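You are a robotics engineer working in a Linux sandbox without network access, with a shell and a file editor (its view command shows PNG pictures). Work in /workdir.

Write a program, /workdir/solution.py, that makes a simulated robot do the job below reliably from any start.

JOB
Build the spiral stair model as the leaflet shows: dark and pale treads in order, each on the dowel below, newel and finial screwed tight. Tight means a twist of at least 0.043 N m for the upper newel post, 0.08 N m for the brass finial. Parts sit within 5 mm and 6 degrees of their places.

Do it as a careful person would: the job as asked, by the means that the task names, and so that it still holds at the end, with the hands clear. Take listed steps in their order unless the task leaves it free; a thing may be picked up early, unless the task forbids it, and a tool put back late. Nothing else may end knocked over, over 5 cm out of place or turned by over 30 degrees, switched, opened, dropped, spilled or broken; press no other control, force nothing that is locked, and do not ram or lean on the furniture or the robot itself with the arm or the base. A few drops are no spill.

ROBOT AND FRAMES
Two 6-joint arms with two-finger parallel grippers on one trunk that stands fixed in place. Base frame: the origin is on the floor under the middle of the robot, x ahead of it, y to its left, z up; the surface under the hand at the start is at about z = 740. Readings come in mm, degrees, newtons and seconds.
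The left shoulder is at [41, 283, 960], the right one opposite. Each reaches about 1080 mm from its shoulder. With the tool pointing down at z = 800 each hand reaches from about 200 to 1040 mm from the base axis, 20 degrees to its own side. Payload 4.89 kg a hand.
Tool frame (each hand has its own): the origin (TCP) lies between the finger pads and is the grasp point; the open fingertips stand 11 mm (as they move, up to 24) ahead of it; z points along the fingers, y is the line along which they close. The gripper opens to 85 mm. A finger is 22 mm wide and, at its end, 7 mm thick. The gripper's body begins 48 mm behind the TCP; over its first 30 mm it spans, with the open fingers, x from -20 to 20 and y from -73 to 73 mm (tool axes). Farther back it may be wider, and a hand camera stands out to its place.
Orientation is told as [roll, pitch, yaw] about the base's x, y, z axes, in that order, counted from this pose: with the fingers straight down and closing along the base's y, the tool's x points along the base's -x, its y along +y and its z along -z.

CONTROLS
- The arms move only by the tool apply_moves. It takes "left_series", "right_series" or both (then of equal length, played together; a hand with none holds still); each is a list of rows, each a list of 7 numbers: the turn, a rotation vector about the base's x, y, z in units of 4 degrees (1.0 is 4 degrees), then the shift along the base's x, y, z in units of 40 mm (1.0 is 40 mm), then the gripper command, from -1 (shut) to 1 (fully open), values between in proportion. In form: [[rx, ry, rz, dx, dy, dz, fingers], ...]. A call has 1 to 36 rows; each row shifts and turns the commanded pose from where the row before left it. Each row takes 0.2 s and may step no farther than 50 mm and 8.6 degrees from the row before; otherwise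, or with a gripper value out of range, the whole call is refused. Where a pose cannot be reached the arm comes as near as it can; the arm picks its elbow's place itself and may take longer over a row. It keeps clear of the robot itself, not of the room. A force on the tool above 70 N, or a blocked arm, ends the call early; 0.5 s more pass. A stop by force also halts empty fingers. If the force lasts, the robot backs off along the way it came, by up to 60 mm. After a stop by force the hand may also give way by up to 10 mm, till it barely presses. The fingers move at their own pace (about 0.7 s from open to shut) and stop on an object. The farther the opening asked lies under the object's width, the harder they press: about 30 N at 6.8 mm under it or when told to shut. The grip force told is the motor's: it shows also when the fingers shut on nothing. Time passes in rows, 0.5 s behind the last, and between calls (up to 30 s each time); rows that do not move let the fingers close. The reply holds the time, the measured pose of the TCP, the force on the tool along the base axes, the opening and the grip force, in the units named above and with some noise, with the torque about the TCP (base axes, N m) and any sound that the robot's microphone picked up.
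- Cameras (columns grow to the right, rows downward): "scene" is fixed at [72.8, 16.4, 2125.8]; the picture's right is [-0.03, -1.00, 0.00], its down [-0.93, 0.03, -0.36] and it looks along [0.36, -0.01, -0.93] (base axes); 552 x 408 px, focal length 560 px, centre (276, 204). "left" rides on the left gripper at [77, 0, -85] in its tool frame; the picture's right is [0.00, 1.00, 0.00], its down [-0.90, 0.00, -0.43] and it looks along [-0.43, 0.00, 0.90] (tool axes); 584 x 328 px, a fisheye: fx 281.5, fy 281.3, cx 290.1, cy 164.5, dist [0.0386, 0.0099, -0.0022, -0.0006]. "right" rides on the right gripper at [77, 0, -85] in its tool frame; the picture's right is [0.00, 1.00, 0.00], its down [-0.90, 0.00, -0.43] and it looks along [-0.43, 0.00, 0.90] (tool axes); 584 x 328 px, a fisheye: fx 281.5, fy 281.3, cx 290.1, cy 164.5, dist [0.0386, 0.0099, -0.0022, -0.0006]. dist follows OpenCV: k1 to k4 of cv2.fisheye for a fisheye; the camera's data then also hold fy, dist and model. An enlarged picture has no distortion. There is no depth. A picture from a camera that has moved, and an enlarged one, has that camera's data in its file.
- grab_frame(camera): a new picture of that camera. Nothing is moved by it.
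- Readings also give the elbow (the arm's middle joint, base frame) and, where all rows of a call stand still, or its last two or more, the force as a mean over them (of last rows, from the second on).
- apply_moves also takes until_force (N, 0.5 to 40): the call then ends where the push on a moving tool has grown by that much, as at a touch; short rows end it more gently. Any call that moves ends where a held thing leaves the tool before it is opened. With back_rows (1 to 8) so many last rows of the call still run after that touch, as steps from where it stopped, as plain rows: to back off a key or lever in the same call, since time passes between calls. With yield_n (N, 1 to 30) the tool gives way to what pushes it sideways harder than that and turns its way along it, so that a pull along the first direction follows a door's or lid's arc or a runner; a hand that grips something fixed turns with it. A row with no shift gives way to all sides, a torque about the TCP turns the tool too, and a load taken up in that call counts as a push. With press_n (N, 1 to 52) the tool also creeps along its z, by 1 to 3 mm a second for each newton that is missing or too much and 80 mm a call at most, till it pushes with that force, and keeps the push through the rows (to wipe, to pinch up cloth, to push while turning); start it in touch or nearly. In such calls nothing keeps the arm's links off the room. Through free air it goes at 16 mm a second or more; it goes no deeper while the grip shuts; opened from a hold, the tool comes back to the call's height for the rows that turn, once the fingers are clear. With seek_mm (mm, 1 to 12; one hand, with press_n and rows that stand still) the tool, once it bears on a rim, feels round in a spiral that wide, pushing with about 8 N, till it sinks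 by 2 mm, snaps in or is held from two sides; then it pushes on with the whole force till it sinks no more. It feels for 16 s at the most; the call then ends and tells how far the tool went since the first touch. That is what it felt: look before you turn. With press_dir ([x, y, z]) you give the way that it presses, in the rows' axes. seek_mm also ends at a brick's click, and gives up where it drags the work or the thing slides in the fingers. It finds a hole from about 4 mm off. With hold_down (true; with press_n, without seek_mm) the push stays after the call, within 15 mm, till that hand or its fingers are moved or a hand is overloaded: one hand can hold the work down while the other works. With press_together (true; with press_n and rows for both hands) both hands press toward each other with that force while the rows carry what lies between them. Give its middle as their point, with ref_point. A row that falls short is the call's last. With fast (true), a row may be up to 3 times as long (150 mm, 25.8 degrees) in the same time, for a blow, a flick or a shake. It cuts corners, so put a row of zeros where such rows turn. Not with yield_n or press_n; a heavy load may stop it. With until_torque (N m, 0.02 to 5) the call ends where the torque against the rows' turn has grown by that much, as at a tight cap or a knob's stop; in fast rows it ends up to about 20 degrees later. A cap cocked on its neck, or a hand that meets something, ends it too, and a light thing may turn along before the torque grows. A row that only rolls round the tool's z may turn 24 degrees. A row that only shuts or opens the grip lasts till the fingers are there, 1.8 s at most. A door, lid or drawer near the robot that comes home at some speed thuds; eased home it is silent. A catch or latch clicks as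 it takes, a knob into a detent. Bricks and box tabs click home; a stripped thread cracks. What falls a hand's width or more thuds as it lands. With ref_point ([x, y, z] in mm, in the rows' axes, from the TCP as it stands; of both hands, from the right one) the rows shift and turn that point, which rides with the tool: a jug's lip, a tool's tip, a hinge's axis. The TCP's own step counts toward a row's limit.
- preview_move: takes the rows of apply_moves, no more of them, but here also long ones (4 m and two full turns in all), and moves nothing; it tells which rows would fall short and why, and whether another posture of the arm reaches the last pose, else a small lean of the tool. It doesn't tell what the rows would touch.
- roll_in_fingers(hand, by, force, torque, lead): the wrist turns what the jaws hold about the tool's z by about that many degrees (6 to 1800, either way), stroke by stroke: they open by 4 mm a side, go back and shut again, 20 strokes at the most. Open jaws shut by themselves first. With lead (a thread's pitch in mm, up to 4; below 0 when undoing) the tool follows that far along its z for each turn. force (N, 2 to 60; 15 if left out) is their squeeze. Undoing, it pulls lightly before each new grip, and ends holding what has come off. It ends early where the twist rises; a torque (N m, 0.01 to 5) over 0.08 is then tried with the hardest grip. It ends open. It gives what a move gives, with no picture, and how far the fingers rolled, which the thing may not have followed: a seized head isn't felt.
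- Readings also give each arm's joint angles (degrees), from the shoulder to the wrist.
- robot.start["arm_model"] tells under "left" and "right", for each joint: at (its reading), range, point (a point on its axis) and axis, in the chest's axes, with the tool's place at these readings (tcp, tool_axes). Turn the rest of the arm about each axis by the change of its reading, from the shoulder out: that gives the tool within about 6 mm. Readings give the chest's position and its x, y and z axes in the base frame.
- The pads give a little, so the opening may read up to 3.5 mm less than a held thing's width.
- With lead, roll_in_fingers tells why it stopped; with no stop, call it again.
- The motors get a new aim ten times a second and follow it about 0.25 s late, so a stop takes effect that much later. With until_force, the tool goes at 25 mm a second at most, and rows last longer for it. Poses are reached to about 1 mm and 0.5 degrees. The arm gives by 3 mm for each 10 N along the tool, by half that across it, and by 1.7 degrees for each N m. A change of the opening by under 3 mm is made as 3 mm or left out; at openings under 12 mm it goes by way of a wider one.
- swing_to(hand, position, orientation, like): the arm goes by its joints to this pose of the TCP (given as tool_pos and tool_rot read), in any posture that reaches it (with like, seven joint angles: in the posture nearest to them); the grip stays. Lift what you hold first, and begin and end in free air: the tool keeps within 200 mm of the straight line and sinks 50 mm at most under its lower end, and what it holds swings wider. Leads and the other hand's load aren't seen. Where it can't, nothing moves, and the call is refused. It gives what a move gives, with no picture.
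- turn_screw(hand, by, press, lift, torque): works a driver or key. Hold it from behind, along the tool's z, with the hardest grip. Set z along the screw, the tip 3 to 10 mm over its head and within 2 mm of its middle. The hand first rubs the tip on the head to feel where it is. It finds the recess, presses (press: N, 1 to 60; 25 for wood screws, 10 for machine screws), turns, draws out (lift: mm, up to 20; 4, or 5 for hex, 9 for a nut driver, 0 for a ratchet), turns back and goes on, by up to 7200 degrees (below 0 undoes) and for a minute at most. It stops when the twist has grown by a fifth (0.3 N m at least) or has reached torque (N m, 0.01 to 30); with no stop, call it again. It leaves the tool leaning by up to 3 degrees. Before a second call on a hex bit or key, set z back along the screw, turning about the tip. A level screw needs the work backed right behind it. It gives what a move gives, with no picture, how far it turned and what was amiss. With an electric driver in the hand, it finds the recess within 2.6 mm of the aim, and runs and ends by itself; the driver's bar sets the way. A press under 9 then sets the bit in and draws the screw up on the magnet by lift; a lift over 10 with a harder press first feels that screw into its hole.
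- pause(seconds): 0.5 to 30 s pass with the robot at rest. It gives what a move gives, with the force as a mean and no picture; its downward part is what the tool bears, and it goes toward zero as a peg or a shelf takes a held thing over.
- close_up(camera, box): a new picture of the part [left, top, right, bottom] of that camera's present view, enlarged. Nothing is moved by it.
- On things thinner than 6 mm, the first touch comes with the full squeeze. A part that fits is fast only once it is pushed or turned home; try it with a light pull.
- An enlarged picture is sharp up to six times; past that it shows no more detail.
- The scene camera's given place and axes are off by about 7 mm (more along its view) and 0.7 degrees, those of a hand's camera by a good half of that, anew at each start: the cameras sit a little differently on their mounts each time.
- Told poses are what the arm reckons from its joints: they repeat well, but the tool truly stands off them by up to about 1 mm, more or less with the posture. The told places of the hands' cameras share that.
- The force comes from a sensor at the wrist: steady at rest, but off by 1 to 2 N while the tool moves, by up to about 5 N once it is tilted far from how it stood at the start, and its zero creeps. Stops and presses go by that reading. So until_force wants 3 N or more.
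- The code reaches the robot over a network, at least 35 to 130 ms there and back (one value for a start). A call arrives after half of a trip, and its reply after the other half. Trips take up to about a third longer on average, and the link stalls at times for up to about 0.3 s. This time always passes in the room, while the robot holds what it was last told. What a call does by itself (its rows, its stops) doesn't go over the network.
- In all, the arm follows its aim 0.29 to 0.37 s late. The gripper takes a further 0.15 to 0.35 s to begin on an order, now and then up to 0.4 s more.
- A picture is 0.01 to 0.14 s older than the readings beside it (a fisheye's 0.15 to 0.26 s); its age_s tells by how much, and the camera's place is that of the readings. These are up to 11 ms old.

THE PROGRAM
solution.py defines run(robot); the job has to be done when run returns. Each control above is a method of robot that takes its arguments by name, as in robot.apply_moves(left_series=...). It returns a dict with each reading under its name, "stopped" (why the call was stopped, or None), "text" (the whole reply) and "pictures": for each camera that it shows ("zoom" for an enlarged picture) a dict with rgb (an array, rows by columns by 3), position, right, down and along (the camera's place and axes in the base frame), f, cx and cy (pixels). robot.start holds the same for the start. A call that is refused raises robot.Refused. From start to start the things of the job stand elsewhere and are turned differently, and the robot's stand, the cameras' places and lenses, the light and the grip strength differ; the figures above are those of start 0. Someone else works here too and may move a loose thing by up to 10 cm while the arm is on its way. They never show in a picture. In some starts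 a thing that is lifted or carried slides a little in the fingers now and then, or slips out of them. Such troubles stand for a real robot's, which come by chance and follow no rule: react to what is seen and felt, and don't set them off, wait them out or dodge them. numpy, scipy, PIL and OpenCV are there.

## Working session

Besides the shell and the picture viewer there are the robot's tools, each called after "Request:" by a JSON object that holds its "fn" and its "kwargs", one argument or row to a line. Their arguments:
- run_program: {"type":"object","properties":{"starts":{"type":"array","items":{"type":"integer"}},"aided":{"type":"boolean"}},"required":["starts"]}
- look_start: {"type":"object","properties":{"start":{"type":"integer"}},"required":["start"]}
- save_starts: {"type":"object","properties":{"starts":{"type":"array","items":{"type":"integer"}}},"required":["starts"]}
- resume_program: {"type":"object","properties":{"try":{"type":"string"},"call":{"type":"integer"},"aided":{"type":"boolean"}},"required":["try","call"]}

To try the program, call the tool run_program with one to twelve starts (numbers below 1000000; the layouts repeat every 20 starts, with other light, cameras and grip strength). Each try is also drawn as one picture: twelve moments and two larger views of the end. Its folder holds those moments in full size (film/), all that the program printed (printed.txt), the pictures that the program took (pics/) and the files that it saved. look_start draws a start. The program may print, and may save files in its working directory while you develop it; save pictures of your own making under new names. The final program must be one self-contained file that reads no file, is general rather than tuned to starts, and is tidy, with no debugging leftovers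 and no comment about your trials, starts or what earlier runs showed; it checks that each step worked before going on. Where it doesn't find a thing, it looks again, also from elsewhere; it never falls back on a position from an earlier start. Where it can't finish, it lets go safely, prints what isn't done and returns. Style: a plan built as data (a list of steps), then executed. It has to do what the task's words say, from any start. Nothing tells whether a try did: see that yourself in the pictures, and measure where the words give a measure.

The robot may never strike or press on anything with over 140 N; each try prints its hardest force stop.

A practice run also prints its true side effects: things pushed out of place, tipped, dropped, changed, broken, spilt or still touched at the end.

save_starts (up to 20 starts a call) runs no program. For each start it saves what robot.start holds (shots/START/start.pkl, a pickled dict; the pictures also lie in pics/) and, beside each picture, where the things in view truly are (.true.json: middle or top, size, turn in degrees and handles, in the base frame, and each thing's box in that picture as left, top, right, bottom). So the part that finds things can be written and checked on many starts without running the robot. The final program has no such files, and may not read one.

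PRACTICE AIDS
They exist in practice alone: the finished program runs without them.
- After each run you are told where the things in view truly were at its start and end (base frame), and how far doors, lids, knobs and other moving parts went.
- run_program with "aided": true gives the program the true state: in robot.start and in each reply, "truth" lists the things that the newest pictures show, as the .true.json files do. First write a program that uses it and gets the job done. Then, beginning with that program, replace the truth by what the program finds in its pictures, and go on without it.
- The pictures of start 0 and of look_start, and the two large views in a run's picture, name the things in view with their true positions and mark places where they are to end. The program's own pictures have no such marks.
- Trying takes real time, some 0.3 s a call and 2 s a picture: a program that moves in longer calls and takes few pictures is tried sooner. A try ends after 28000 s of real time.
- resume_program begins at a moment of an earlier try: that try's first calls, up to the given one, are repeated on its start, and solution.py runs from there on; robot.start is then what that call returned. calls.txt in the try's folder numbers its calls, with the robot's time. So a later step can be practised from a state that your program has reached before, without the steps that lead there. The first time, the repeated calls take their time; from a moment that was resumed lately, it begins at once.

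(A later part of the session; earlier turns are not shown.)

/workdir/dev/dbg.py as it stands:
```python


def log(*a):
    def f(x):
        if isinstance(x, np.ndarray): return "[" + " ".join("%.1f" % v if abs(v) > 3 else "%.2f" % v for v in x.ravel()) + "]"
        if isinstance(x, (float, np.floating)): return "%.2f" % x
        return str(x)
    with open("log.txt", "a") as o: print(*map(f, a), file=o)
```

View /workdir/pics/a.png

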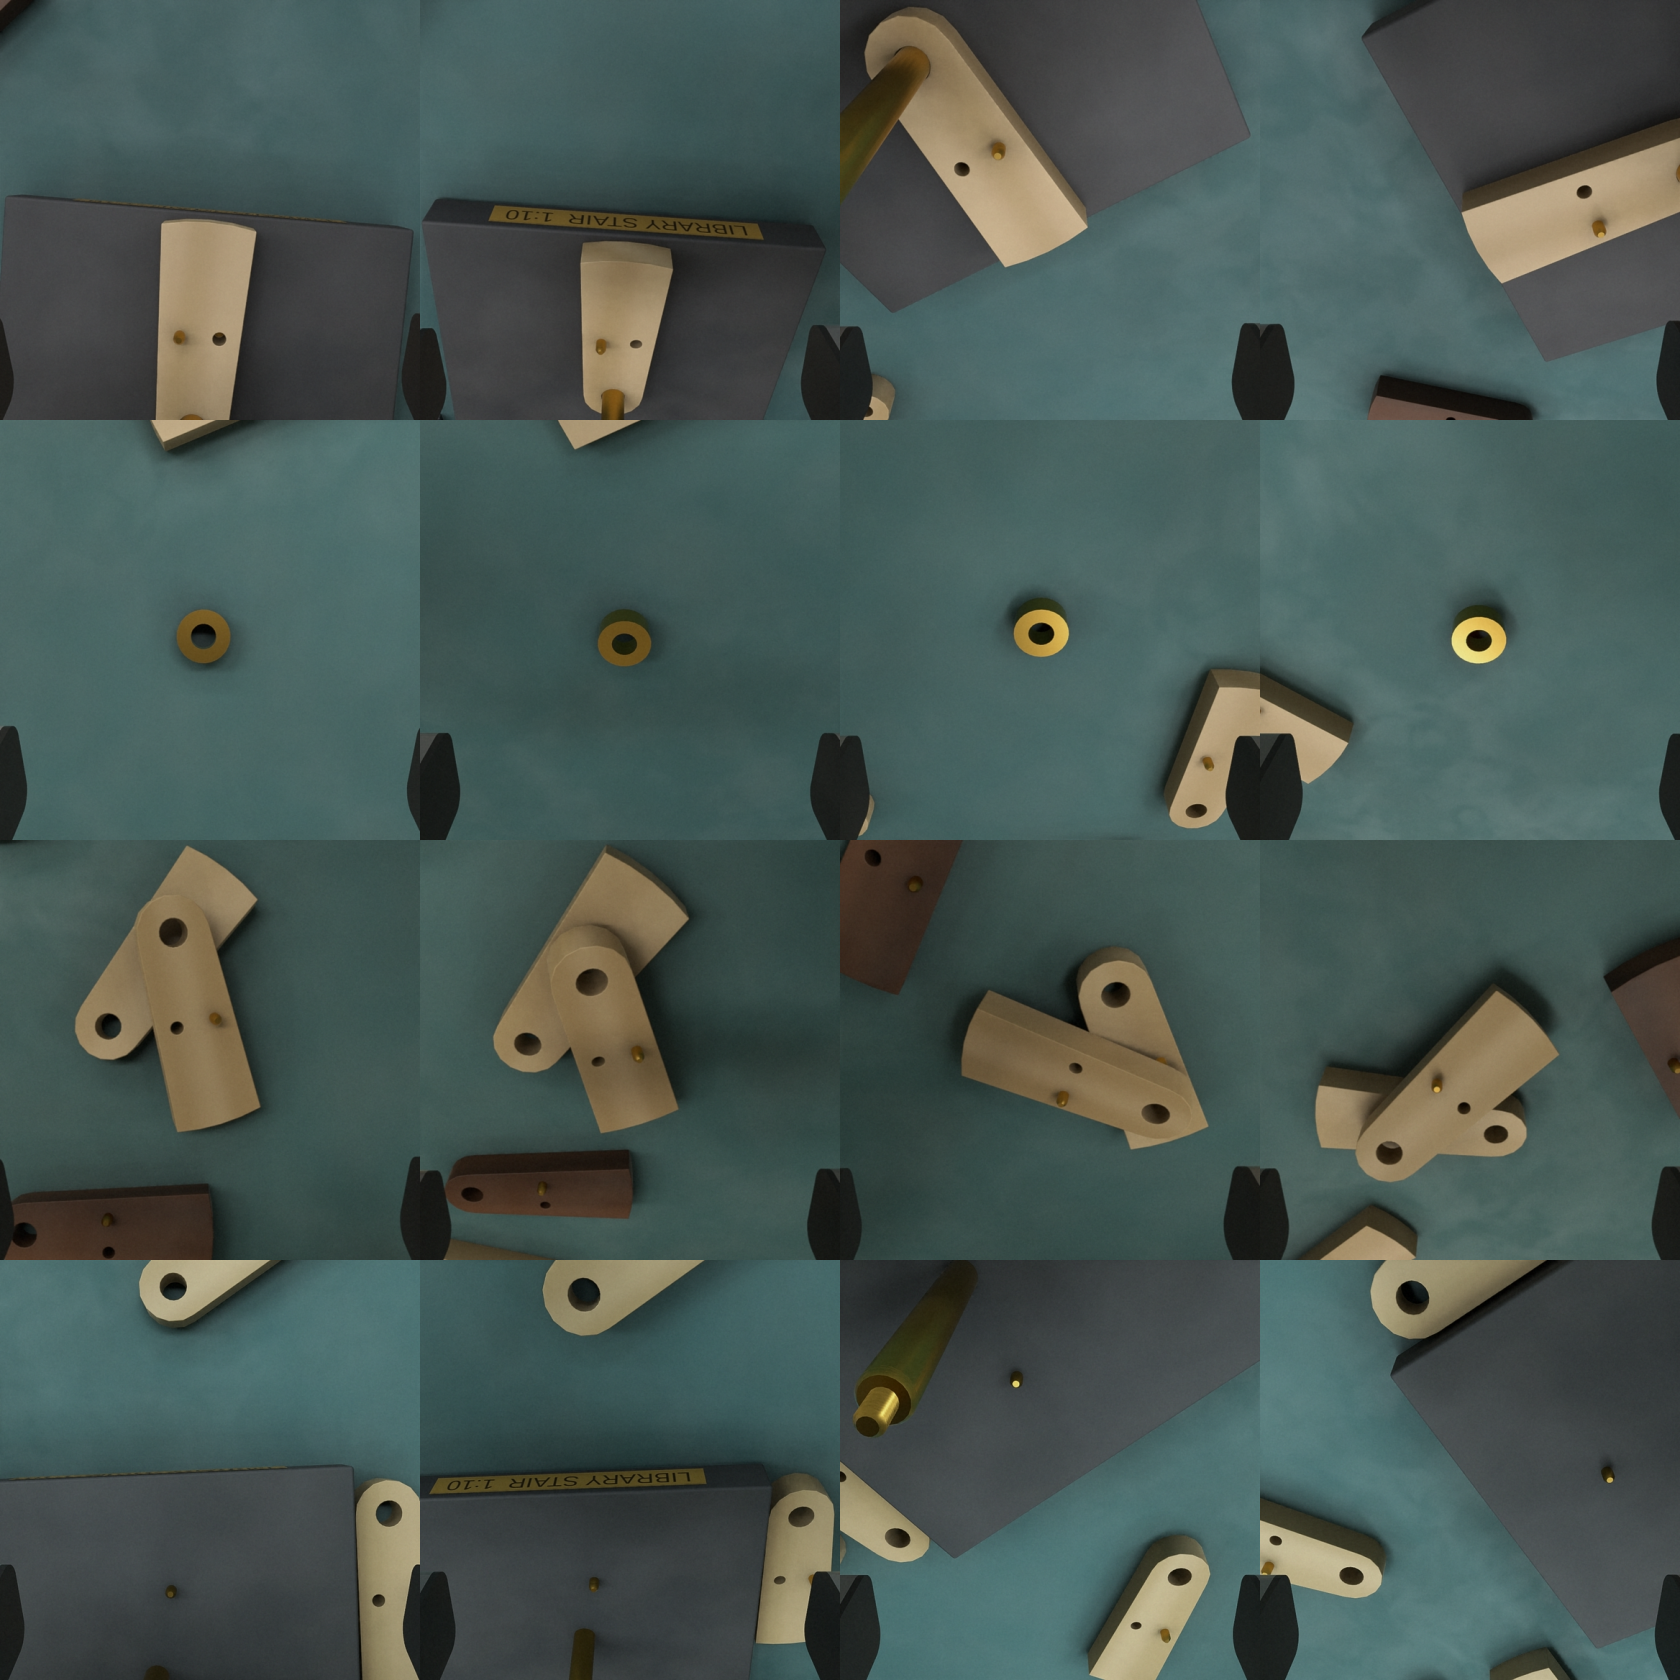

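```bash
cd /workdir/dev; ls -la; cat build.sh; wc -l p*.py x_*.py dbg.py; cat p1_geom.py
```

```text
total 228
drwxr-xr-x 3 agent agent  4096 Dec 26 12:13 .
drwxr-xr-x 7 agent agent  4096 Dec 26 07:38 ..
drwxr-xr-x 2 agent agent  4096 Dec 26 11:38 bak1
-rw-r--r-- 1 agent agent  3150 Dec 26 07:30 base.py
-rw-r--r-- 1 agent agent   187 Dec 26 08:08 build.sh
-rw-r--r-- 1 agent agent  1101 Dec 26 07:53 col.py
-rw-r--r-- 1 agent agent   424 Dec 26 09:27 ctx.py
-rw-r--r-- 1 agent agent   306 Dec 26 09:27 dbg.py
-rw-r--r-- 1 agent agent   279 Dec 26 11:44 ed.py
-rw-r--r-- 1 agent agent   215 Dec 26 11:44 fk.sh
-rw-r--r-- 1 agent agent  1710 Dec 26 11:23 ld.py
-rw-r--r-- 1 agent agent   256 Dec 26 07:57 m0.npy
-rw-r--r-- 1 agent agent  1539 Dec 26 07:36 m1.py
-rw-r--r-- 1 agent agent  1925 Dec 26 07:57 m2.py
-rw-r--r-- 1 agent agent  1746 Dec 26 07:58 m3.py
-rw-r--r-- 1 agent agent 13405 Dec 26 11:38 p1_geom.py
-rw-r--r-- 1 agent agent  8236 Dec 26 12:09 p1b_kit.py
-rw-r--r-- 1 agent agent 11479 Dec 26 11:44 p2_hand.py
-rw-r--r-- 1 agent agent 13587 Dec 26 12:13 p3_find.py
-rw-r--r-- 1 agent agent 17344 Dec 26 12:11 p4_cell.py
-rw-r--r-- 1 agent agent 17477 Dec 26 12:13 p5_job.py
-rw-r--r-- 1 agent agent   695 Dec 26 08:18 raw.py
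-rw-r--r-- 1 agent agent  2548 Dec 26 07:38 reach.py
-rw-r--r-- 1 agent agent   823 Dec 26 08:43 t1.py
-rw-r--r-- 1 agent agent   221 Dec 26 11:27 t2.py
-rw-r--r-- 1 agent agent   938 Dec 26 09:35 t3.py
-rw-r--r-- 1 agent agent  1112 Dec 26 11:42 t_dbg.py
-rw-r--r-- 1 agent agent   929 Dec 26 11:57 t_dbg2.py
-rw-r--r-- 1 agent agent  3533 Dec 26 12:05 t_fake.py
-rw-r--r-- 1 agent agent  1727 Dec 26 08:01 t_find.py
-rw-r--r-- 1 agent agent  2296 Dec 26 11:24 t_newel.py
-rw-r--r-- 1 agent agent  1908 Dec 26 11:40 t_plan.py
-rw-r--r-- 1 agent agent  1646 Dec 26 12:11 t_stock.py
-rw-r--r-- 1 agent agent   891 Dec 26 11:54 t_vis.py
-rw-r--r-- 1 agent agent   485 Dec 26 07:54 x1.py
-rw-r--r-- 1 agent agent  3741 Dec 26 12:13 x_drop.py
-rw-r--r-- 1 agent agent   706 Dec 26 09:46 x_fin.py
-rw-r--r-- 1 agent agent  1981 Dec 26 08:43 x_post.py
-rw-r--r-- 1 agent agent  1710 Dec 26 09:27 x_run.py
cd /workdir/dev; cat p1_geom.py dbg.py p1b_kit.py p2_hand.py p3_find.py p4_cell.py p5_job.py "$@" > ../solution.py; python3 -c "import ast;ast.parse(open('/workdir/solution.py').read())"
  315 p1_geom.py
  174 p1b_kit.py
  237 p2_hand.py
  249 p3_find.py
  321 p4_cell.py
  363 p5_job.py
   66 x_drop.py
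   19 x_fin.py
   36 x_post.py
   37 x_run.py
    8 dbg.py
 1825 total
from copy import copy
from itertools import islice, product

import cv2
import numpy as np
from scipy.optimize import least_squares
from scipy.spatial.transform import Rotation


# ---------------------------------------------------------------- frames

def unit(v):
    v = np.asarray(v, float)
    return v / (np.linalg.norm(v, axis=-1, keepdims=True) + 1e-12)


def wrap(angle):
    return (angle + 180.0) % 360.0 - 180.0


def turn(axis, angle):
    return Rotation.from_euler(axis, angle, degrees=True).as_matrix()


def frame(position=(0, 0, 0), axes=None):
    pose = np.eye(4)
    pose[:3, 3] = position
    if axes is not None:
        pose[:3, :3] = axes
    return pose


def level(position, yaw):
    return frame(position, turn("z", yaw))


def nudge(six):
    """A small motion: shift in mm, then rotation vector in degrees."""
    return frame(six[:3], Rotation.from_rotvec(six[3:6], degrees=True).as_matrix())


def shifted(pose, by):
    return frame(by) @ pose


def raised(pose, by):
    return shifted(pose, (0, 0, by))


def at_height(pose, z):
    return raised(pose, z - pose[2, 3])


def backed(pose, by):
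    """A tool pose drawn back upward, along the pads."""
    closing = pose[:3, 1]
    return shifted(pose, by * unit([0, 0, 1] - closing[2] * closing))


def carry(pose, points):
    return np.asarray(points, float) @ pose[:3, :3].T + pose[:3, 3]


def yaw_of(pose):
    return float(np.degrees(np.arctan2(pose[1, 0], pose[0, 0])))


def tilt_of(pose):
    return float(np.degrees(np.arccos(np.clip(pose[2, 2], -1, 1))))


def difference(a, b):
    """Distance and angle between two poses."""
    return np.linalg.norm(a[:3, 3] - b[:3, 3]), np.degrees(Rotation.from_matrix(a[:3, :3].T @ b[:3, :3]).magnitude())


def grid(*axes):
    return np.stack(np.meshgrid(*axes, indexing="ij"), -1).reshape(-1, len(axes))


def polar(radius, angle, z=0.0):
    a = np.radians(angle)
    return np.stack(np.broadcast_arrays(radius * np.cos(a), radius * np.sin(a), z), -1)


inv = np.linalg.inv
DOWN = np.diag([-1.0, 1.0, -1.0])


def tool(position, yaw, lean=0.0):
    """Tool pose with the fingers down; a positive lean lifts the camera's side."""
    return frame(position, turn("z", yaw) @ turn("y", lean) @ DOWN)


# ---------------------------------------------------------------- pictures

class View:
    """A picture and the camera that took it; mount corrects the camera's told place."""

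    def __init__(self, data, mount=None):
        self.rgb = np.asarray(data["rgb"], np.float32)[..., :3]
        axes = np.array([data["right"], data["down"], data["along"]], float).T
        self.told = frame(data["position"], Rotation.from_matrix(axes).as_matrix())
        self.pose = self.told if mount is None else self.told @ mount
        self.focal = np.array([data["f"], data.get("fy", data["f"])], float)
        self.centre = np.array([data["cx"], data["cy"]], float)
        self.fisheye = np.array(data["dist"], float) if data.get("model") == "fisheye" else None
        self.size = np.array(self.rgb.shape[1::-1])
        self.smooth = cv2.GaussianBlur(self.rgb, (0, 0), 0.8)
        self.hidden = np.zeros(self.rgb.shape[:2], np.uint8)
        if self.fisheye is None:
            self.centre -= 0.5

    def bend(self, angle):
        return np.polyval(np.r_[self.fisheye[::-1], 1.0], angle * angle)

    def project(self, points, pose=None):
        p = carry(inv(self.pose if pose is None else pose), points)
        if self.fisheye is None:
            return p[..., :2] / np.maximum(p[..., 2:], 1e-3) * self.focal + self.centre
        radius = np.linalg.norm(p[..., :2], axis=-1, keepdims=True) + 1e-9
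        angle = np.minimum(np.arctan2(radius, p[..., 2:]), 1.5)
        return p[..., :2] / radius * angle * self.bend(angle) * self.focal + self.centre

    def rays(self, pixels):
        xy = (np.asarray(pixels, float) - self.centre) / self.focal
        if self.fisheye is None:
            z = np.ones_like(xy[..., :1])
        else:
            angle = bent = np.linalg.norm(xy, axis=-1, keepdims=True) + 1e-9
            for _ in range(8):
                angle = bent / self.bend(angle)
            xy, z = xy / bent * np.sin(angle), np.cos(angle)
        return unit(np.concatenate([xy, z], -1) @ self.pose[:3, :3].T)

    def on_plane(self, pixels, z):
        rays, eye = self.rays(pixels), self.pose[:3, 3]
        return eye + rays * (z - eye[2]) / rays[..., 2:]

    def inside(self, pixels, margin=2):
        return np.all((pixels >= margin) & (pixels <= self.size - 1 - margin), axis=-1)

    def without(self, bodies):
        """The same view, with the pixels that these clusters of points cover marked as unusable."""
        view = copy(self)
        view.hidden = self.hidden.copy()
        for points in bodies:
            cv2.fillConvexPoly(view.hidden, cv2.convexHull(np.int32(np.clip(self.project(points), -8000, 8000))), 1)
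        return view

    def shows(self, points):
        pixels = self.project(points)
        return self.inside(pixels, 4) & (self.sample(pixels, self.hidden) == 0)

    def sample(self, pixels, image=None):
        flat = np.asarray(pixels, np.float32).reshape(len(pixels), -1, 2)
        image = self.smooth if image is None else image
        out = cv2.remap(image, flat, None, cv2.INTER_LINEAR, borderMode=cv2.BORDER_REPLICATE)
        return out.reshape(np.shape(pixels)[:-1] + image.shape[2:])

    def scale(self, point):
        """Pixels for a millimetre at that point."""
        return self.focal[0] / np.linalg.norm(np.asarray(point) - self.pose[:3, 3])


# ---------------------------------------------------------------- models that are fitted to the edges in a picture

def along_polygon(corners, spacing):
    """Points on the sides of an anticlockwise polygon, with their directions."""
    points, directions = [], []
    for a, b in zip(corners, np.roll(corners, -1, axis=0)):
        count = max(1, int(round(np.linalg.norm(b - a) / spacing)))
        for share in (np.arange(count) + 0.5) / count:
            points.append(a + share * (b - a))
            directions.append(unit(b - a))
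    return np.array(points), np.array(directions)


def along_circle(centre, radius, count, hole=False):
    angles = np.arange(count) * 360.0 / count
    return np.asarray(centre) + polar(radius, angles), polar(1.0, angles + (-90 if hole else 90))


class Faces:
    """Flat faces, each as (normal, rims); seen from outside, a face lies to the left of its rims' directions."""

    tolerance = 0.25

    def __init__(self, *faces):
        rims = [(points, directions, np.tile(normal, (len(points), 1))) for normal, rims in faces for points, directions in rims]
        self.points, self.directions, self.normals = (np.concatenate(part) for part in zip(*rims))

    def edges(self, view, pose):
        """Model points on the rims of the faces in view, and the outward direction of each in the picture."""
        def image(points):
            return view.project(carry(pose, points))

        facing = np.sum(unit(carry(inv(pose), view.pose[:3, 3]) - self.points) * self.normals, axis=1) > 0.3
        points, directions = self.points[facing], self.directions[facing]
        normal = unit(image(points + 0.1 * directions) - image(points))[:, ::-1] * [1, -1]
        outward = image(points + 0.1 * np.cross(directions, self.normals[facing])) - image(points)
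        return points, normal * np.sign(np.sum(outward * normal, axis=1))[:, None]

    @staticmethod
    def cue(colour):
        """How much each place across an edge looks like the first end of the face's colour."""
        face = colour[:, :4].mean(axis=1, keepdims=True)
        away = np.linalg.norm(colour - face, axis=2) / (np.linalg.norm(face, axis=2) + 20)
        before = np.maximum.accumulate(np.pad(away, ((0, 0), (6, 0)))[:, :-10], axis=1)
        return (away[:, 4:] - away[:, :-4]) / (1 + (before / 0.12) ** 2)


class Turned:
    """A brass part turned about z, known by its silhouette. profile: (radius, z) pairs going up; span: the z range to use."""

    tolerance = 0.5

    def __init__(self, profile, span=(-1e3, 1e3)):
        self.profile = np.array([(0, profile[0][1])] + list(profile) + [(0, profile[-1][1])], float)
        self.normals = unit(np.diff(self.profile, axis=0))[:, ::-1] * [1, -1]
        self.rings = polar(self.profile[:, :1], np.arange(0, 360, 7.5), self.profile[:, 1:])
        self.span = span

    def contour(self, eye):
        """Points where the lines of sight from the eye graze the surface."""
        points = []
        for k, (a, b, (out, up)) in enumerate(zip(self.profile, self.profile[1:], self.normals)):
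            if out > 0.01:
                radius, z = np.linspace(a, b, int(np.linalg.norm(b - a) / 1.2) + 3)[1:-1].T
                cosine = (radius + up / out * (z - eye[2])) / (np.hypot(*eye[:2]) + 1e-6)
                for side in (1, -1):
                    angle = np.arctan2(eye[1], eye[0]) + side * np.arccos(np.clip(cosine, -1, 1))
                    points.append(polar(radius, np.degrees(angle), z)[np.abs(cosine) < 1])
            if k:
                ring = self.rings[k]
                facing = [np.sum((n[0] * unit(ring * [1, 1, 0]) + [0, 0, n[1]]) * (eye - ring), axis=1) > 0 for n in self.normals[k - 1:k + 1]]
                points.append(ring[facing[0] != facing[1]][::int(np.ceil(9 / a[0]))])
        points = np.concatenate(points)
        return points[(points[:, 2] >= self.span[0]) & (points[:, 2] <= self.span[1])]

    def mask(self, view, pose):
        mask = np.zeros(view.rgb.shape[:2], np.uint8)
        rings = np.clip(view.project(carry(pose, self.rings)), -4000, 4000)
        for a, b in zip(rings, rings[1:]):
            cv2.fillConvexPoly(mask, cv2.convexHull(np.int32(np.round(16 * np.r_[a, b]))), 1, cv2.LINE_8, 4)
        return mask.astype(np.float32)

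    def edges(self, view, pose):
        soft = cv2.GaussianBlur(self.mask(view, pose), (0, 0), 1.5)
        points = self.contour(carry(inv(pose), view.pose[:3, 3]))
        pixels = view.project(carry(pose, points))
        keep = view.inside(pixels) & (view.sample(pixels, soft) < 0.8)
        if not keep.any():
            return np.zeros((0, 3)), np.zeros((0, 2))
        slope = [view.sample(pixels[keep] - d, soft) - view.sample(pixels[keep] + d, soft) for d in np.eye(2)]
        return points[keep], unit(np.stack(slope, -1))

    @staticmethod
    def cue(colour):
        """Brass has less blue in it than anything round it."""
        blue = (colour[..., 2] + 3) / (colour[..., 1] + 8)
        return 0.4 * (blue[:, 4:] - blue[:, :-4]) * (blue[:, :-4] < 0.62)


def match_edges(view, model, pose, reach):
    """Look across each model edge, up to reach mm. Returns (points, pixels, normals) and how many were in view."""
    points, normal = model.edges(view, pose)
    if not len(points):
        return (points, normal, normal), 0
    pixels = view.project(carry(pose, points))
    span = int(np.clip(reach * view.scale(pose[:3, 3]), 2, 45)) + 3
    offsets = np.arange(-span, span + 0.1, 0.5)
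    line = pixels[:, None] + offsets[:, None] * normal[:, None]
    tangent = normal[:, None, ::-1] * [1, -1]
    colour = np.mean([view.sample(line + k * tangent) for k in (-2.4, -1.2, 0, 1.2, 2.4)], axis=0)
    cue = model.cue(colour)
    change = np.linalg.norm(colour[:, 4:] - colour[:, :-4], axis=2)
    rows, last = np.arange(len(points)), cue.shape[1] - 2
    best = np.clip(cue.argmax(axis=1), 1, last)
    for _ in range(4):
        best = np.clip(best - 1 + np.argmax([change[rows, best + k] for k in (-1, 0, 1)], axis=0), 1, last)
    a, b, c = (change[rows, best + k] for k in (-1, 0, 1))
    offset = offsets[best + 2] + 0.5 * np.clip(0.5 * (a - c) / np.minimum(a - 2 * b + c, -1e-9), -1, 1)
    seen = view.inside(line[:, 0]) & view.inside(line[:, -1]) & view.shows(carry(pose, points))
    good = seen & (cue.max(axis=1) > 0.02) & (best > 1) & (best < last)
    return (points[good], (pixels + offset[:, None] * normal)[good], normal[good]), int(seen.sum())


def misses(view, matches, pose, camera=None):
    """How far, in mm, the model's edges lie from the matched ones."""
    points, pixels, normal = matches
    return np.sum((view.project(carry(pose, points), camera) - pixels) * normal, axis=1) / view.scale(pose[:3, 3])


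def fit_model(views, model, pose, slack, reaches=(3.0, 1.5, 0.7, 0.5)):
    """Refine a part's pose. slack: how far it may be off (3 x mm, 3 x degrees) in its own axes.

    Returns the pose and the share of the model's edges that the pictures confirm.
    """
    start, six, share, slack = pose, np.zeros(6), 0.0, np.array(slack, float)
    pixel = 1 / views[0].scale(pose[:3, 3])
    for reach in reaches:
        matches, seen = zip(*(match_edges(view, model, pose, reach) for view in views))
        if sum(len(m[0]) for m in matches) < 12:
            return start, 0.0

        def errors(x):
            return np.concatenate([misses(view, m, start @ nudge(x)) for view, m in zip(views, matches)])

        grain = max(0.15 * reach, 0.35 * pixel)
        six = least_squares(lambda x: np.r_[errors(x) / np.sqrt(grain ** 2 + errors(x) ** 2 / 2), x / slack], six,
                            x_scale=np.minimum(slack, 1.0), max_nfev=15, ftol=1e-4).x
        pose = start @ nudge(six)
        share = np.sum(np.abs(errors(six)) < max(model.tolerance, pixel)) / max(sum(seen), 36)
    return pose, float(share)
```

```bash
cd /workdir/dev; cat p1b_kit.py; cat dbg.py
```

```text
# ---------------------------------------------------------------- the kit (mm, degrees)

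PLAN = [("stack", "dark"), ("stack", "pale"), ("stack", "pale"), ("stack", "pale"), ("stack", "dark"), ("stack", "pale"),
        ("screw", "post"),
        ("stack", "pale"), ("stack", "pale"), ("stack", "dark"), ("stack", "pale"), ("stack", "pale"), ("stack", "pale"),
        ("stack", "landing"), ("stack", "collar"),
        ("screw", "finial")]

SHADES = ("pale", "dark")
TABLE = 740.0
THICK = 16.0
PLINTH_TOP = TABLE + 24.0
LOWER_SHOULDER = PLINTH_TOP + 106.0
POST_LENGTH = 114.0
UPPER_SHOULDER = LOWER_SHOULDER + POST_LENGTH
STUD = 13.0
COLLAR_HEIGHT = 12.0
FINIAL_RADIUS = 11.2
STEP_ANGLE = 24.0
HOLE = polar(42.0, -STEP_ANGLE / 2)
DOWEL = polar(42.0, STEP_ANGLE / 2)
DOWEL_HEIGHT = 7.0

TREAD = np.r_[polar(92.0, np.linspace(-13, 13, 5)), polar(16.0, np.arange(90, 271, 22.5))]
LANDING = np.r_[[[115, -16, 0], [115, 38, 0], [12, 38, 0]], polar(16.0, np.arange(112.5, 271, 22.5))]
HANDRAIL = grid([34, 117], [28, 41], [33, 46])
PLINTH = polar(95 * np.sqrt(2), np.arange(45, 360, 90))
STAND = polar(21 * np.sqrt(2), np.arange(45, 360, 90))
LEAFLET_WIDTH, LEAFLET_DEPTH, LEAFLET_HEIGHT = 430.0, 155.0, 270.0
POST_PROFILE = [(6, -POST_LENGTH), (6, -1.2), (5.2, 0), (3, 0), (3, STUD - 1.5), (2, STUD)]
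FINIAL_PROFILE = [(10.8, 0), (10.8, 13), (5.8, 16.2), (10.5, 21.1), (11.5, 26.2), (8.2, 32), (2.2, 35.3)]

UP = np.array([0, 0, 1.0])
BORES = [along_circle((0, 0, 0), 6.23, 32, True), along_circle(HOLE, 3.0, 16, True)]


def top_face(outline):
    return UP, [along_polygon(outline, 2.0)] + BORES


def all_faces(outline):
    """Top, underside and walls of a tread or landing."""
    faces = [top_face(outline), (-UP, [(points - THICK * UP, -directions) for points, directions in top_face(outline)[1]])]
    for a, b in zip(outline, np.roll(outline, -1, axis=0)):
        points, directions = along_polygon(np.array([b, a, a - THICK * UP, b - THICK * UP]), 2.0)
        sharp = (directions[:, 2] == 0) | ((points[:, 0] > 85) & (np.linalg.norm(b - a) > 20))
        faces.append((np.cross(unit(b - a), UP), [(points[sharp], directions[sharp])]))
    return faces


OUTLINES = {"pale": TREAD, "dark": TREAD, "landing": LANDING}
SOLIDS = {kind: Faces(*all_faces(outline)) for kind, outline in OUTLINES.items()}
MODELS = {kind: Faces(top_face(outline)) for kind, outline in OUTLINES.items()}
MODELS.update(plinth=Faces((UP, [along_polygon(PLINTH, 5.0)])),
              collar=Faces((UP, [along_circle((0, 0, 0), 13.0, 64), along_circle((0, 0, 0), 6.2, 32, True)])),
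              post=Turned(POST_PROFILE), finial=Turned(FINIAL_PROFILE))


def slab(outline, bottom):
    """Points all over a flat part whose top is at z = 0."""
    middle = outline.mean(0)
    rim = along_polygon(outline, 4.0)[0]
    return np.concatenate([outline, rim, rim + [0, 0, bottom]] + [middle + s * (rim[::3] - middle) for s in (0.3, 0.65)])


def rod(radius, bottom, top):
    return polar(radius, np.arange(0, 360, 45), np.linspace(bottom, top, int((top - bottom) / 5) + 2)[:, None]).reshape(-1, 3)


def leaflet_body():
    y, s = grid(np.linspace(-0.5, 0.5, 45) * (LEAFLET_WIDTH + 20), np.linspace(0, 2, 50)).T
    return np.c_[s * LEAFLET_DEPTH, y, (1 - abs(1 - s)) * LEAFLET_HEIGHT]


TREAD_BODY = np.r_[slab(TREAD, -THICK), [DOWEL + [0, 0, DOWEL_HEIGHT]]]
BODIES = {"pale": TREAD_BODY, "dark": TREAD_BODY,
          "landing": np.r_[slab(LANDING, -THICK), grid(np.linspace(38, 113, 16), [34.5], np.linspace(6, 42, 7))],
          "collar": rod(13, -COLLAR_HEIGHT, 0), "post": np.r_[rod(6, -POST_LENGTH, 0), rod(3, 0, STUD)],
          "finial": rod(FINIAL_RADIUS, 0, 35.5), "plinth": np.r_[slab(PLINTH, TABLE - PLINTH_TOP), rod(6, 0, 106), rod(3, 106, 106 + STUD)],
          "brass": rod(17, 0, 22), "wood": rod(30, 0, 45), "stand": slab(STAND, -22), "leaflet": leaflet_body()}
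DEPTH = {kind: -body[:, 2].min() for kind, body in BODIES.items()}


class Part:
    def __init__(self, kind, pose):
        self.kind, self.pose = kind, pose

    def body(self):
        return carry(self.pose, BODIES[self.kind])

    def middle(self):
        body = self.body()
        return (body.max(0) + body.min(0)) / 2

    def upright(self):
        return tilt_of(self.pose) < 20

    def astray(self):
        """Whether this is a tread or landing that does not lie flat on the table."""
        return self.kind in OUTLINES and (tilt_of(self.pose) > 3 or self.pose[2, 3] > TABLE + THICK + 3)


STANDING, LYING = np.eye(3), turn("y", 90)


def resting(kind, middle, yaw, attitude=STANDING, floor=TABLE):
    """A part that touches the floor in this attitude, with its middle over that place."""
    body = BODIES[kind] @ attitude.T
    low, high = body.min(0), body.max(0)
    return Part(kind, level([*middle[:2], floor], yaw) @ frame(-np.r_[(low + high)[:2] / 2, low[2]], attitude))


class Grip:
    """A way to hold a part: the tool's pose in the part's frame, and the attitude in which the part is put down.

    The lowest edge of the fingertips is level with `at`, which is given in the frame `within` whose z points up.
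    """

    def __init__(self, at, width, yaw, lean=0.0, within=np.eye(4), attitude=STANDING):
        pose = tool((0, 0, 0), yaw, lean)
        lift = [0, 0, 11 * abs(np.sin(np.radians(lean)))]
        self.pose = within @ shifted(pose, np.add(at, lift) - carry(pose, (0, 0, fingertip(width))))
        self.width, self.opening, self.attitude = width, width + 11, attitude
        self.name = (at[0], round(yaw), lean)


ROUND_YAWS = (0, 45, -45, 90, -90, 135, -135, 180)
DIAMETER = {"collar": 26.0, "post": 12.0, "finial": 2 * FINIAL_RADIUS}


def grips_from_above(part, finial_height, leans):
    height = {"collar": 2.5 - COLLAR_HEIGHT, "post": -42, "finial": finial_height}[part.kind]
    return [Grip((0, 0, height), DIAMETER[part.kind], yaw - yaw_of(part.pose), lean) for lean in leans for yaw in ROUND_YAWS]


def fitting_grips(part):
    """The grips with which a part can go on the newel, the best first.

    A tread is held by its hub, or it would jam like a drawer; the tool leans outward to clear the newel.
    """
    if not part.upright():
        return []
    if part.kind in SHADES:
        return [Grip((x, 0, 3 - THICK), 32.5, yaw, lean) for x, yaw, leans in ((-9, 0, (32, 15, 48, 0)), (0, 180, (30, 15, 44))) for lean in leans]
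    if part.kind == "landing":
        return [Grip((12, 11, -11), 54.0, 0, lean) for lean in (0, 12, -12)]
    return grips_from_above(part, 5, (0, 15) if part.kind == "collar" else (0,))


def moving_grips(part):
    """The grips with which a part can be moved on the table, stood up, or tipped so that it falls the right way up."""
    leans, up = (0, 15, -15, 30, -30), part.pose[2, :3]
    if part.kind in DIAMETER:
        if part.upright():
            return grips_from_above(part, 3, leans)
        width, foot = DIAMETER[part.kind], -74 if part.kind == "post" else 0
        ways = [(13, 180, -30), (11, 0, 60), (13, 0, 0), (13, 180, 0), (13, 180, 25), (13, 0, 25)]
        grips = [Grip((foot + x, 0, 2.2 - width / 2), width, yaw, lean, frame(axes=LYING.T)) for x, yaw, lean in ways]
        by_its_ends = product((0, 25, 45), (90, -90)) if part.kind == "finial" else []
        return grips + [Grip((17.6, 0, 2.2 - width / 2), 35.3, yaw, lean, frame(axes=LYING.T)) for lean, yaw in by_its_ends]
    if abs(up[1]) > 0.7:
        side = np.sign(up[1])
        within = frame((0, 0, -THICK / 2), turn("x", -90 * side))
        return [Grip((x, 0, -2), THICK, yaw, lean, within, turn("x", 48 * side))
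                for lean in leans[:3] for x in ((62, 20) if part.kind in SHADES else (20,)) for yaw in (0, 180)]
    y, width = (0, 33.0) if part.kind in SHADES else (11, 54.0)
    if up[2] < 0:
        within = frame((0, 0, -THICK), turn("x", 180))
        return [Grip((12, -y, 5 - THICK), width, 180, lean, within, turn("y", pitch)) for lean, pitch in ((60, 60), (45, 62), (30, 64))]
    if part.kind == "landing":
        return [Grip((x, y, -11), width, yaw, lean) for x in (23, 95) for lean in leans[:3] for yaw in (0, 180)]
    return [Grip((x, y, z - THICK), width + 0.1 * x, yaw, lean) for z in (2.5, 7) for x in (40, 10, 75) for lean in leans for yaw in (0, 180)]


def log(*a):
    def f(x):
        if isinstance(x, np.ndarray): return "[" + " ".join("%.1f" % v if abs(v) > 3 else "%.2f" % v for v in x.ravel()) + "]"
        if isinstance(x, (float, np.floating)): return "%.2f" % x
        return str(x)
    with open("log.txt", "a") as o: print(*map(f, a), file=o)
```

```bash
cd /workdir/dev; cat p2_hand.py
```

```text
# ---------------------------------------------------------------- arms

class Trouble(Exception):
    """A step did not go as it should."""


CAMERA_AT = np.array([77.0, 0.0, -85.0])
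CAMERA_LOOKS = unit([-0.4305, 0.0, 0.9026])
REAL_JOINTS = [0, 1, 3, 4, 5, 6]
WRIST_LIMIT = 173.5


def fingertip(gap):
    """How far the fingertips stand ahead of the TCP."""
    return float(np.interp(gap, [0, 20, 40, 56, 70, 85], [24.3, 24.3, 22.7, 19.9, 16.2, 11.0]))


def gripper_boxes(gap):
    """Boxes round the gripper in the tool frame, as (low, high) corners; each has a twin at -y."""
    y, tip = gap / 2, fingertip(gap)
    return np.array([[(-11, y, tip - 40), (11, y + 7, tip)], [(-9, y + 7, tip - 42), (9, y + 14, tip - 6)],
                     [(-18, y, tip - 64), (18, y + 33, tip - 41)], [(-20, 0, -100), (20, 70, -48)],
                     [(-38, 0, -150), (38, 38, -96)], [(-53, 0, -124), (-30, 16, -81)], [(38, 0, -120), (62, 8, -96)],
                     [(61, 0, -120), (99, 14, -80)]], float)


def gripper_corners(boxes):
    """The eight corners of each box and of its twin."""
    corners = np.where(grid([0, 1], [0, 1], [0, 1]), boxes[:, None, 1], boxes[:, None, 0])
    return np.r_[corners, corners * [1, -1, 1]]


def box_distance(points, boxes):
    outside = np.maximum(boxes[:, 0] - points[:, None], points[:, None] - boxes[:, 1])
    return float(np.linalg.norm(np.maximum(outside, 0), axis=2).min(initial=1e3))


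class Arm:
    """The joint chain of one arm, in the posture with the elbow up and the wrist outward."""

    def __init__(self, model, chest):
        self.rest = np.array(model["at"], float)[REAL_JOINTS]
        self.limits = np.array(model["range"], float)[REAL_JOINTS]
        self.points = np.array(model["point"], float)[REAL_JOINTS] + chest
        self.axes = unit(np.array(model["axis"], float)[REAL_JOINTS])
        self.tool = frame(np.array(model["tcp"]) + chest, Rotation.from_matrix(np.array(model["tool_axes"]).T).as_matrix())
        self.solved = {}

    def forward(self, joints):
        """The tool's pose, and a point and the direction of each joint's axis."""
        turns = Rotation.from_rotvec(self.axes * (joints - self.rest)[:, None], degrees=True).as_matrix()
        pose, points, axes = np.eye(4), [], []
        for point, axis, r in zip(self.points, self.axes, turns):
            points.append(carry(pose, point))
            axes.append(pose[:3, :3] @ axis)
            pose = pose @ frame(point - r @ point, r)
        return pose @ self.tool, np.array(points), np.array(axes)

    def solve(self, goal):
        """Joint angles for a tool pose, or None. The last joint's limit is left to the caller."""
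        key = np.round(goal, 3).tobytes()
        if key not in self.solved:
            self.solved[key] = self.search(goal)
        return self.solved[key]

    def search(self, goal):
        joints = self.rest.copy()
        for _ in range(25):
            pose, points, axes = self.forward(joints)
            spin = Rotation.from_matrix(goal[:3, :3] @ pose[:3, :3].T)
            twist = spin.as_quat(canonical=True)
            twist = 2 * np.arctan2(twist[:3] @ axes[5], twist[3])
            swing = (spin * Rotation.from_rotvec(-twist * axes[5])).as_rotvec()
            joints[5] = wrap(joints[5] + np.degrees(twist))
            error = np.r_[goal[:3, 3] - pose[:3, 3], 200 * swing]
            if np.linalg.norm(error) < 0.5:
                within = (joints > self.limits[:, 0] + 3) & (joints < self.limits[:, 1] - 3)
                return joints if within[:5].all() and joints[2] > 12 and 20 < joints[4] < 160 else None
            jacobian = np.r_[np.cross(axes, pose[:3, 3] - points).T, 200 * axes.T]
            step = np.degrees(np.linalg.solve(jacobian.T @ jacobian + 100 * np.eye(6), jacobian.T @ error))
            joints += step * min(1.0, 25 / (np.abs(step).max() + 1e-9))
            joints[2] = max(joints[2], 4.0)
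        return None

    def reaches(self, goal, margin=0.0):
        joints = self.solve(goal)
        return joints is not None and abs(joints[5]) <= WRIST_LIMIT - margin

    def links(self, joints):
        """Capsules round the wrist and the forearm: (end, end, radius)."""
        pose, points, _ = self.forward(joints)
        elbow, forearm_end, wrist = points[2:5]
        head = carry(pose, (0, 0, -242))
        return [(carry(pose, (0, 0, -150)), carry(pose, (0, 0, -265)), 42), (head, wrist + 25 * unit(wrist - head), 43),
                (wrist, forearm_end + 25 * unit(forearm_end - wrist), 45), (forearm_end, elbow, 50)]


class Hand:
    """One arm with its gripper and camera. While it holds a part, held is that part and hold its pose in the tool frame."""

    def __init__(self, robot, side, readings):
        self.robot, self.side, self.readings = robot, side, readings
        self.sign = 1.0 if side == "left" else -1.0
        self.arm = Arm(robot.start["arm_model"][side], np.array(robot.start["chest position"], float))
        self.lens = View(robot.start["pictures"][side])
        self.camera = inv(self.pose) @ self.lens.told
        self.mount = np.eye(4)
        self.opening = 85.0
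        self.held = self.hold = self.taken_at = None

    def read(self, name):
        return np.array(self.readings[f"{self.side}_{name}"], float)

    @property
    def pose(self):
        return frame(self.read("tool_pos"), turn("xyz", self.read("tool_rot")) @ DOWN)

    @property
    def gap(self):
        return float(self.read("finger_gap"))

    def clearance(self, pose, points, gap):
        """The least room that gripper and arm leave to the points and the table; negative where the pose is out of reach."""
        joints = self.arm.solve(pose)
        if joints is None:
            return -1.0
        boxes, local = gripper_boxes(gap), carry(inv(pose), points)
        local[:, 1] = np.abs(local[:, 1])
        room = [box_distance(local[np.abs(local).max(axis=1) < 190], boxes)]
        room.append(carry(pose, gripper_corners(boxes))[..., 2].min() - TABLE + 1.5)
        for a, b, radius in self.arm.links(joints):
            along = np.clip((points - a) @ (b - a) / ((b - a) @ (b - a)), 0, 1)
            room.append(np.linalg.norm(points - a - along[:, None] * (b - a), axis=1).min() - radius - 8)
            room.append(min(a[2], b[2]) - radius - 8 - TABLE)
        return min(room)

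    def play(self, poses, **options):
        """Send the tool through the poses, one a row. Returns why it stopped early, or None."""
        rows = []
        for before, pose in zip([self.pose] + poses, poses):
            spin = Rotation.from_matrix(pose[:3, :3] @ before[:3, :3].T).as_rotvec(degrees=True)
            shift = pose[:3, 3] - before[:3, 3]
            rows.append([float(x) for x in (*spin / 4, *shift / 40, self.opening / 42.5 - 1)])
        for first in range(0, len(rows), 36):
            self.readings.update(self.robot.apply_moves(**{f"{self.side}_series": rows[first:first + 36]}, **options))
            if self.readings["stopped"]:
                log("stopped", self.side, self.readings["stopped"][28:100], self.pose[:3, 3], self.read("contact_force"))
                return self.readings["stopped"]
        return None

    def line(self, start, goal, step=40.0):
        """Poses along a straight line; the tool turns the way round that the last joint allows."""
        shift = goal[:3, 3] - start[:3, 3]
        a, b = self.arm.solve(start), self.arm.solve(goal)
        far = a is not None and b is not None and (np.linalg.norm(shift[:2]) > 30 or abs(b[5] - a[5]) > 10)
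        roll = self.sign * (a[5] - b[5]) if far else 0.0
        rest = Rotation.from_matrix(goal[:3, :3] @ turn("z", -roll) @ start[:3, :3].T).as_rotvec(degrees=True)
        turning = np.linalg.norm(rest + roll * start[:3, 2]) + 0.3 * np.linalg.norm(rest)
        count = int(np.ceil(max(np.linalg.norm(shift) / step, turning / 7.0, 1)))
        poses = []
        for s in np.arange(1, count + 1) / count:
            axes = Rotation.from_rotvec(s * rest, degrees=True).as_matrix() @ start[:3, :3] @ turn("z", s * roll)
            pose = frame(start[:3, 3] + s * shift, axes)
            joints = self.arm.solve(pose) if far and s < 1 else None
            if joints is not None:
                wanted = a[5] + s * (b[5] - a[5])
                wrist = wanted + wrap(joints[5] - wanted)
                pose = pose @ level((0, 0, 0), self.sign * (wrist - np.clip(wrist, -WRIST_LIMIT, WRIST_LIMIT)))
            poses.append(pose)
        return poses

    def path(self, goals, step=40.0):
        poses = [self.pose]
        for goal in goals:
            if max(difference(poses[-1], goal)) > 0.01:
                poses += self.line(poses[-1], goal, step) + [goal]
        return poses[1:]

    def move(self, *goals, step=40.0, rest=1, **options):
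        poses = [self.pose]
        for pose in self.path(goals, step):
            if difference(poses[-1], pose)[1] > 8.4:
                poses += self.line(poses[-1], pose)[:-1]
            poses.append(pose)
        return self.play(poses[1:] + [poses[-1]] * rest, **options)

    def settle(self, goal, within=0.5):
        """Take out what the joints fall short."""
        for _ in range(2):
            if max(difference(self.pose, goal)) < within:
                break
            spin = Rotation.from_matrix(self.pose[:3, :3].T @ goal[:3, :3]).as_rotvec(degrees=True)
            self.move(self.pose @ nudge(0.6 * np.r_[(inv(self.pose) @ goal)[:3, 3], spin]), step=10, rest=0)

    def feel(self):
        """The force on the tool at rest."""
        self.play([self.pose] * 3)
        return self.read("mean force")

    def jaws(self, opening):
        self.opening = float(np.clip(opening, 0, 85))
        self.play([self.pose] * 3)

    def roll(self, **options):
        self.readings.update(self.robot.roll_in_fingers(hand=self.side, **options))
        self.opening = self.gap
        log("roll", self.pose[:3, 3], self.readings["fingers rolled"], self.readings["stopped"])
        return self.readings["stopped"]

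    def without_fingers(self, view, pose, gap):
        return view.without(carry(pose, gripper_corners(np.maximum(gripper_boxes(gap)[:4], [-99, -99, -62]))))

    def would_see(self, pose, gap, points, covers):
        """Whether the camera, with the tool at this pose, would see these points past the fingers and these bodies."""
        view = self.lens.without([])
        view.pose = pose @ self.camera
        return self.without_fingers(view, pose, gap).without(covers).shows(points).all()

    def enlarge(self, box):
        reply = self.robot.close_up(camera=self.side, box=[int(round(x)) for x in box])
        return self.without_fingers(View(reply["pictures"]["zoom"], self.mount), self.pose, self.gap)

    def zoom(self, points, margin=1.15):
        """An enlarged picture that holds these points."""
        pixels = self.lens.project(points, self.pose @ self.camera @ self.mount)
        middle = (pixels.max(0) + pixels.min(0)) / 2
        half = np.clip(margin * np.ptp(pixels, axis=0).max() / 2, 35, self.lens.size[1] / 2)
        middle = np.clip(middle, half, self.lens.size - half)
        return self.enlarge(np.r_[middle - half, middle + half])


def looking_at(point, distance, yaw, lean=0.0):
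    """The tool pose that has the point in the middle of the hand's picture."""
    pose = tool((0, 0, 0), yaw, lean)
    return shifted(pose, np.asarray(point) - carry(pose, CAMERA_AT + distance * CAMERA_LOOKS))
```

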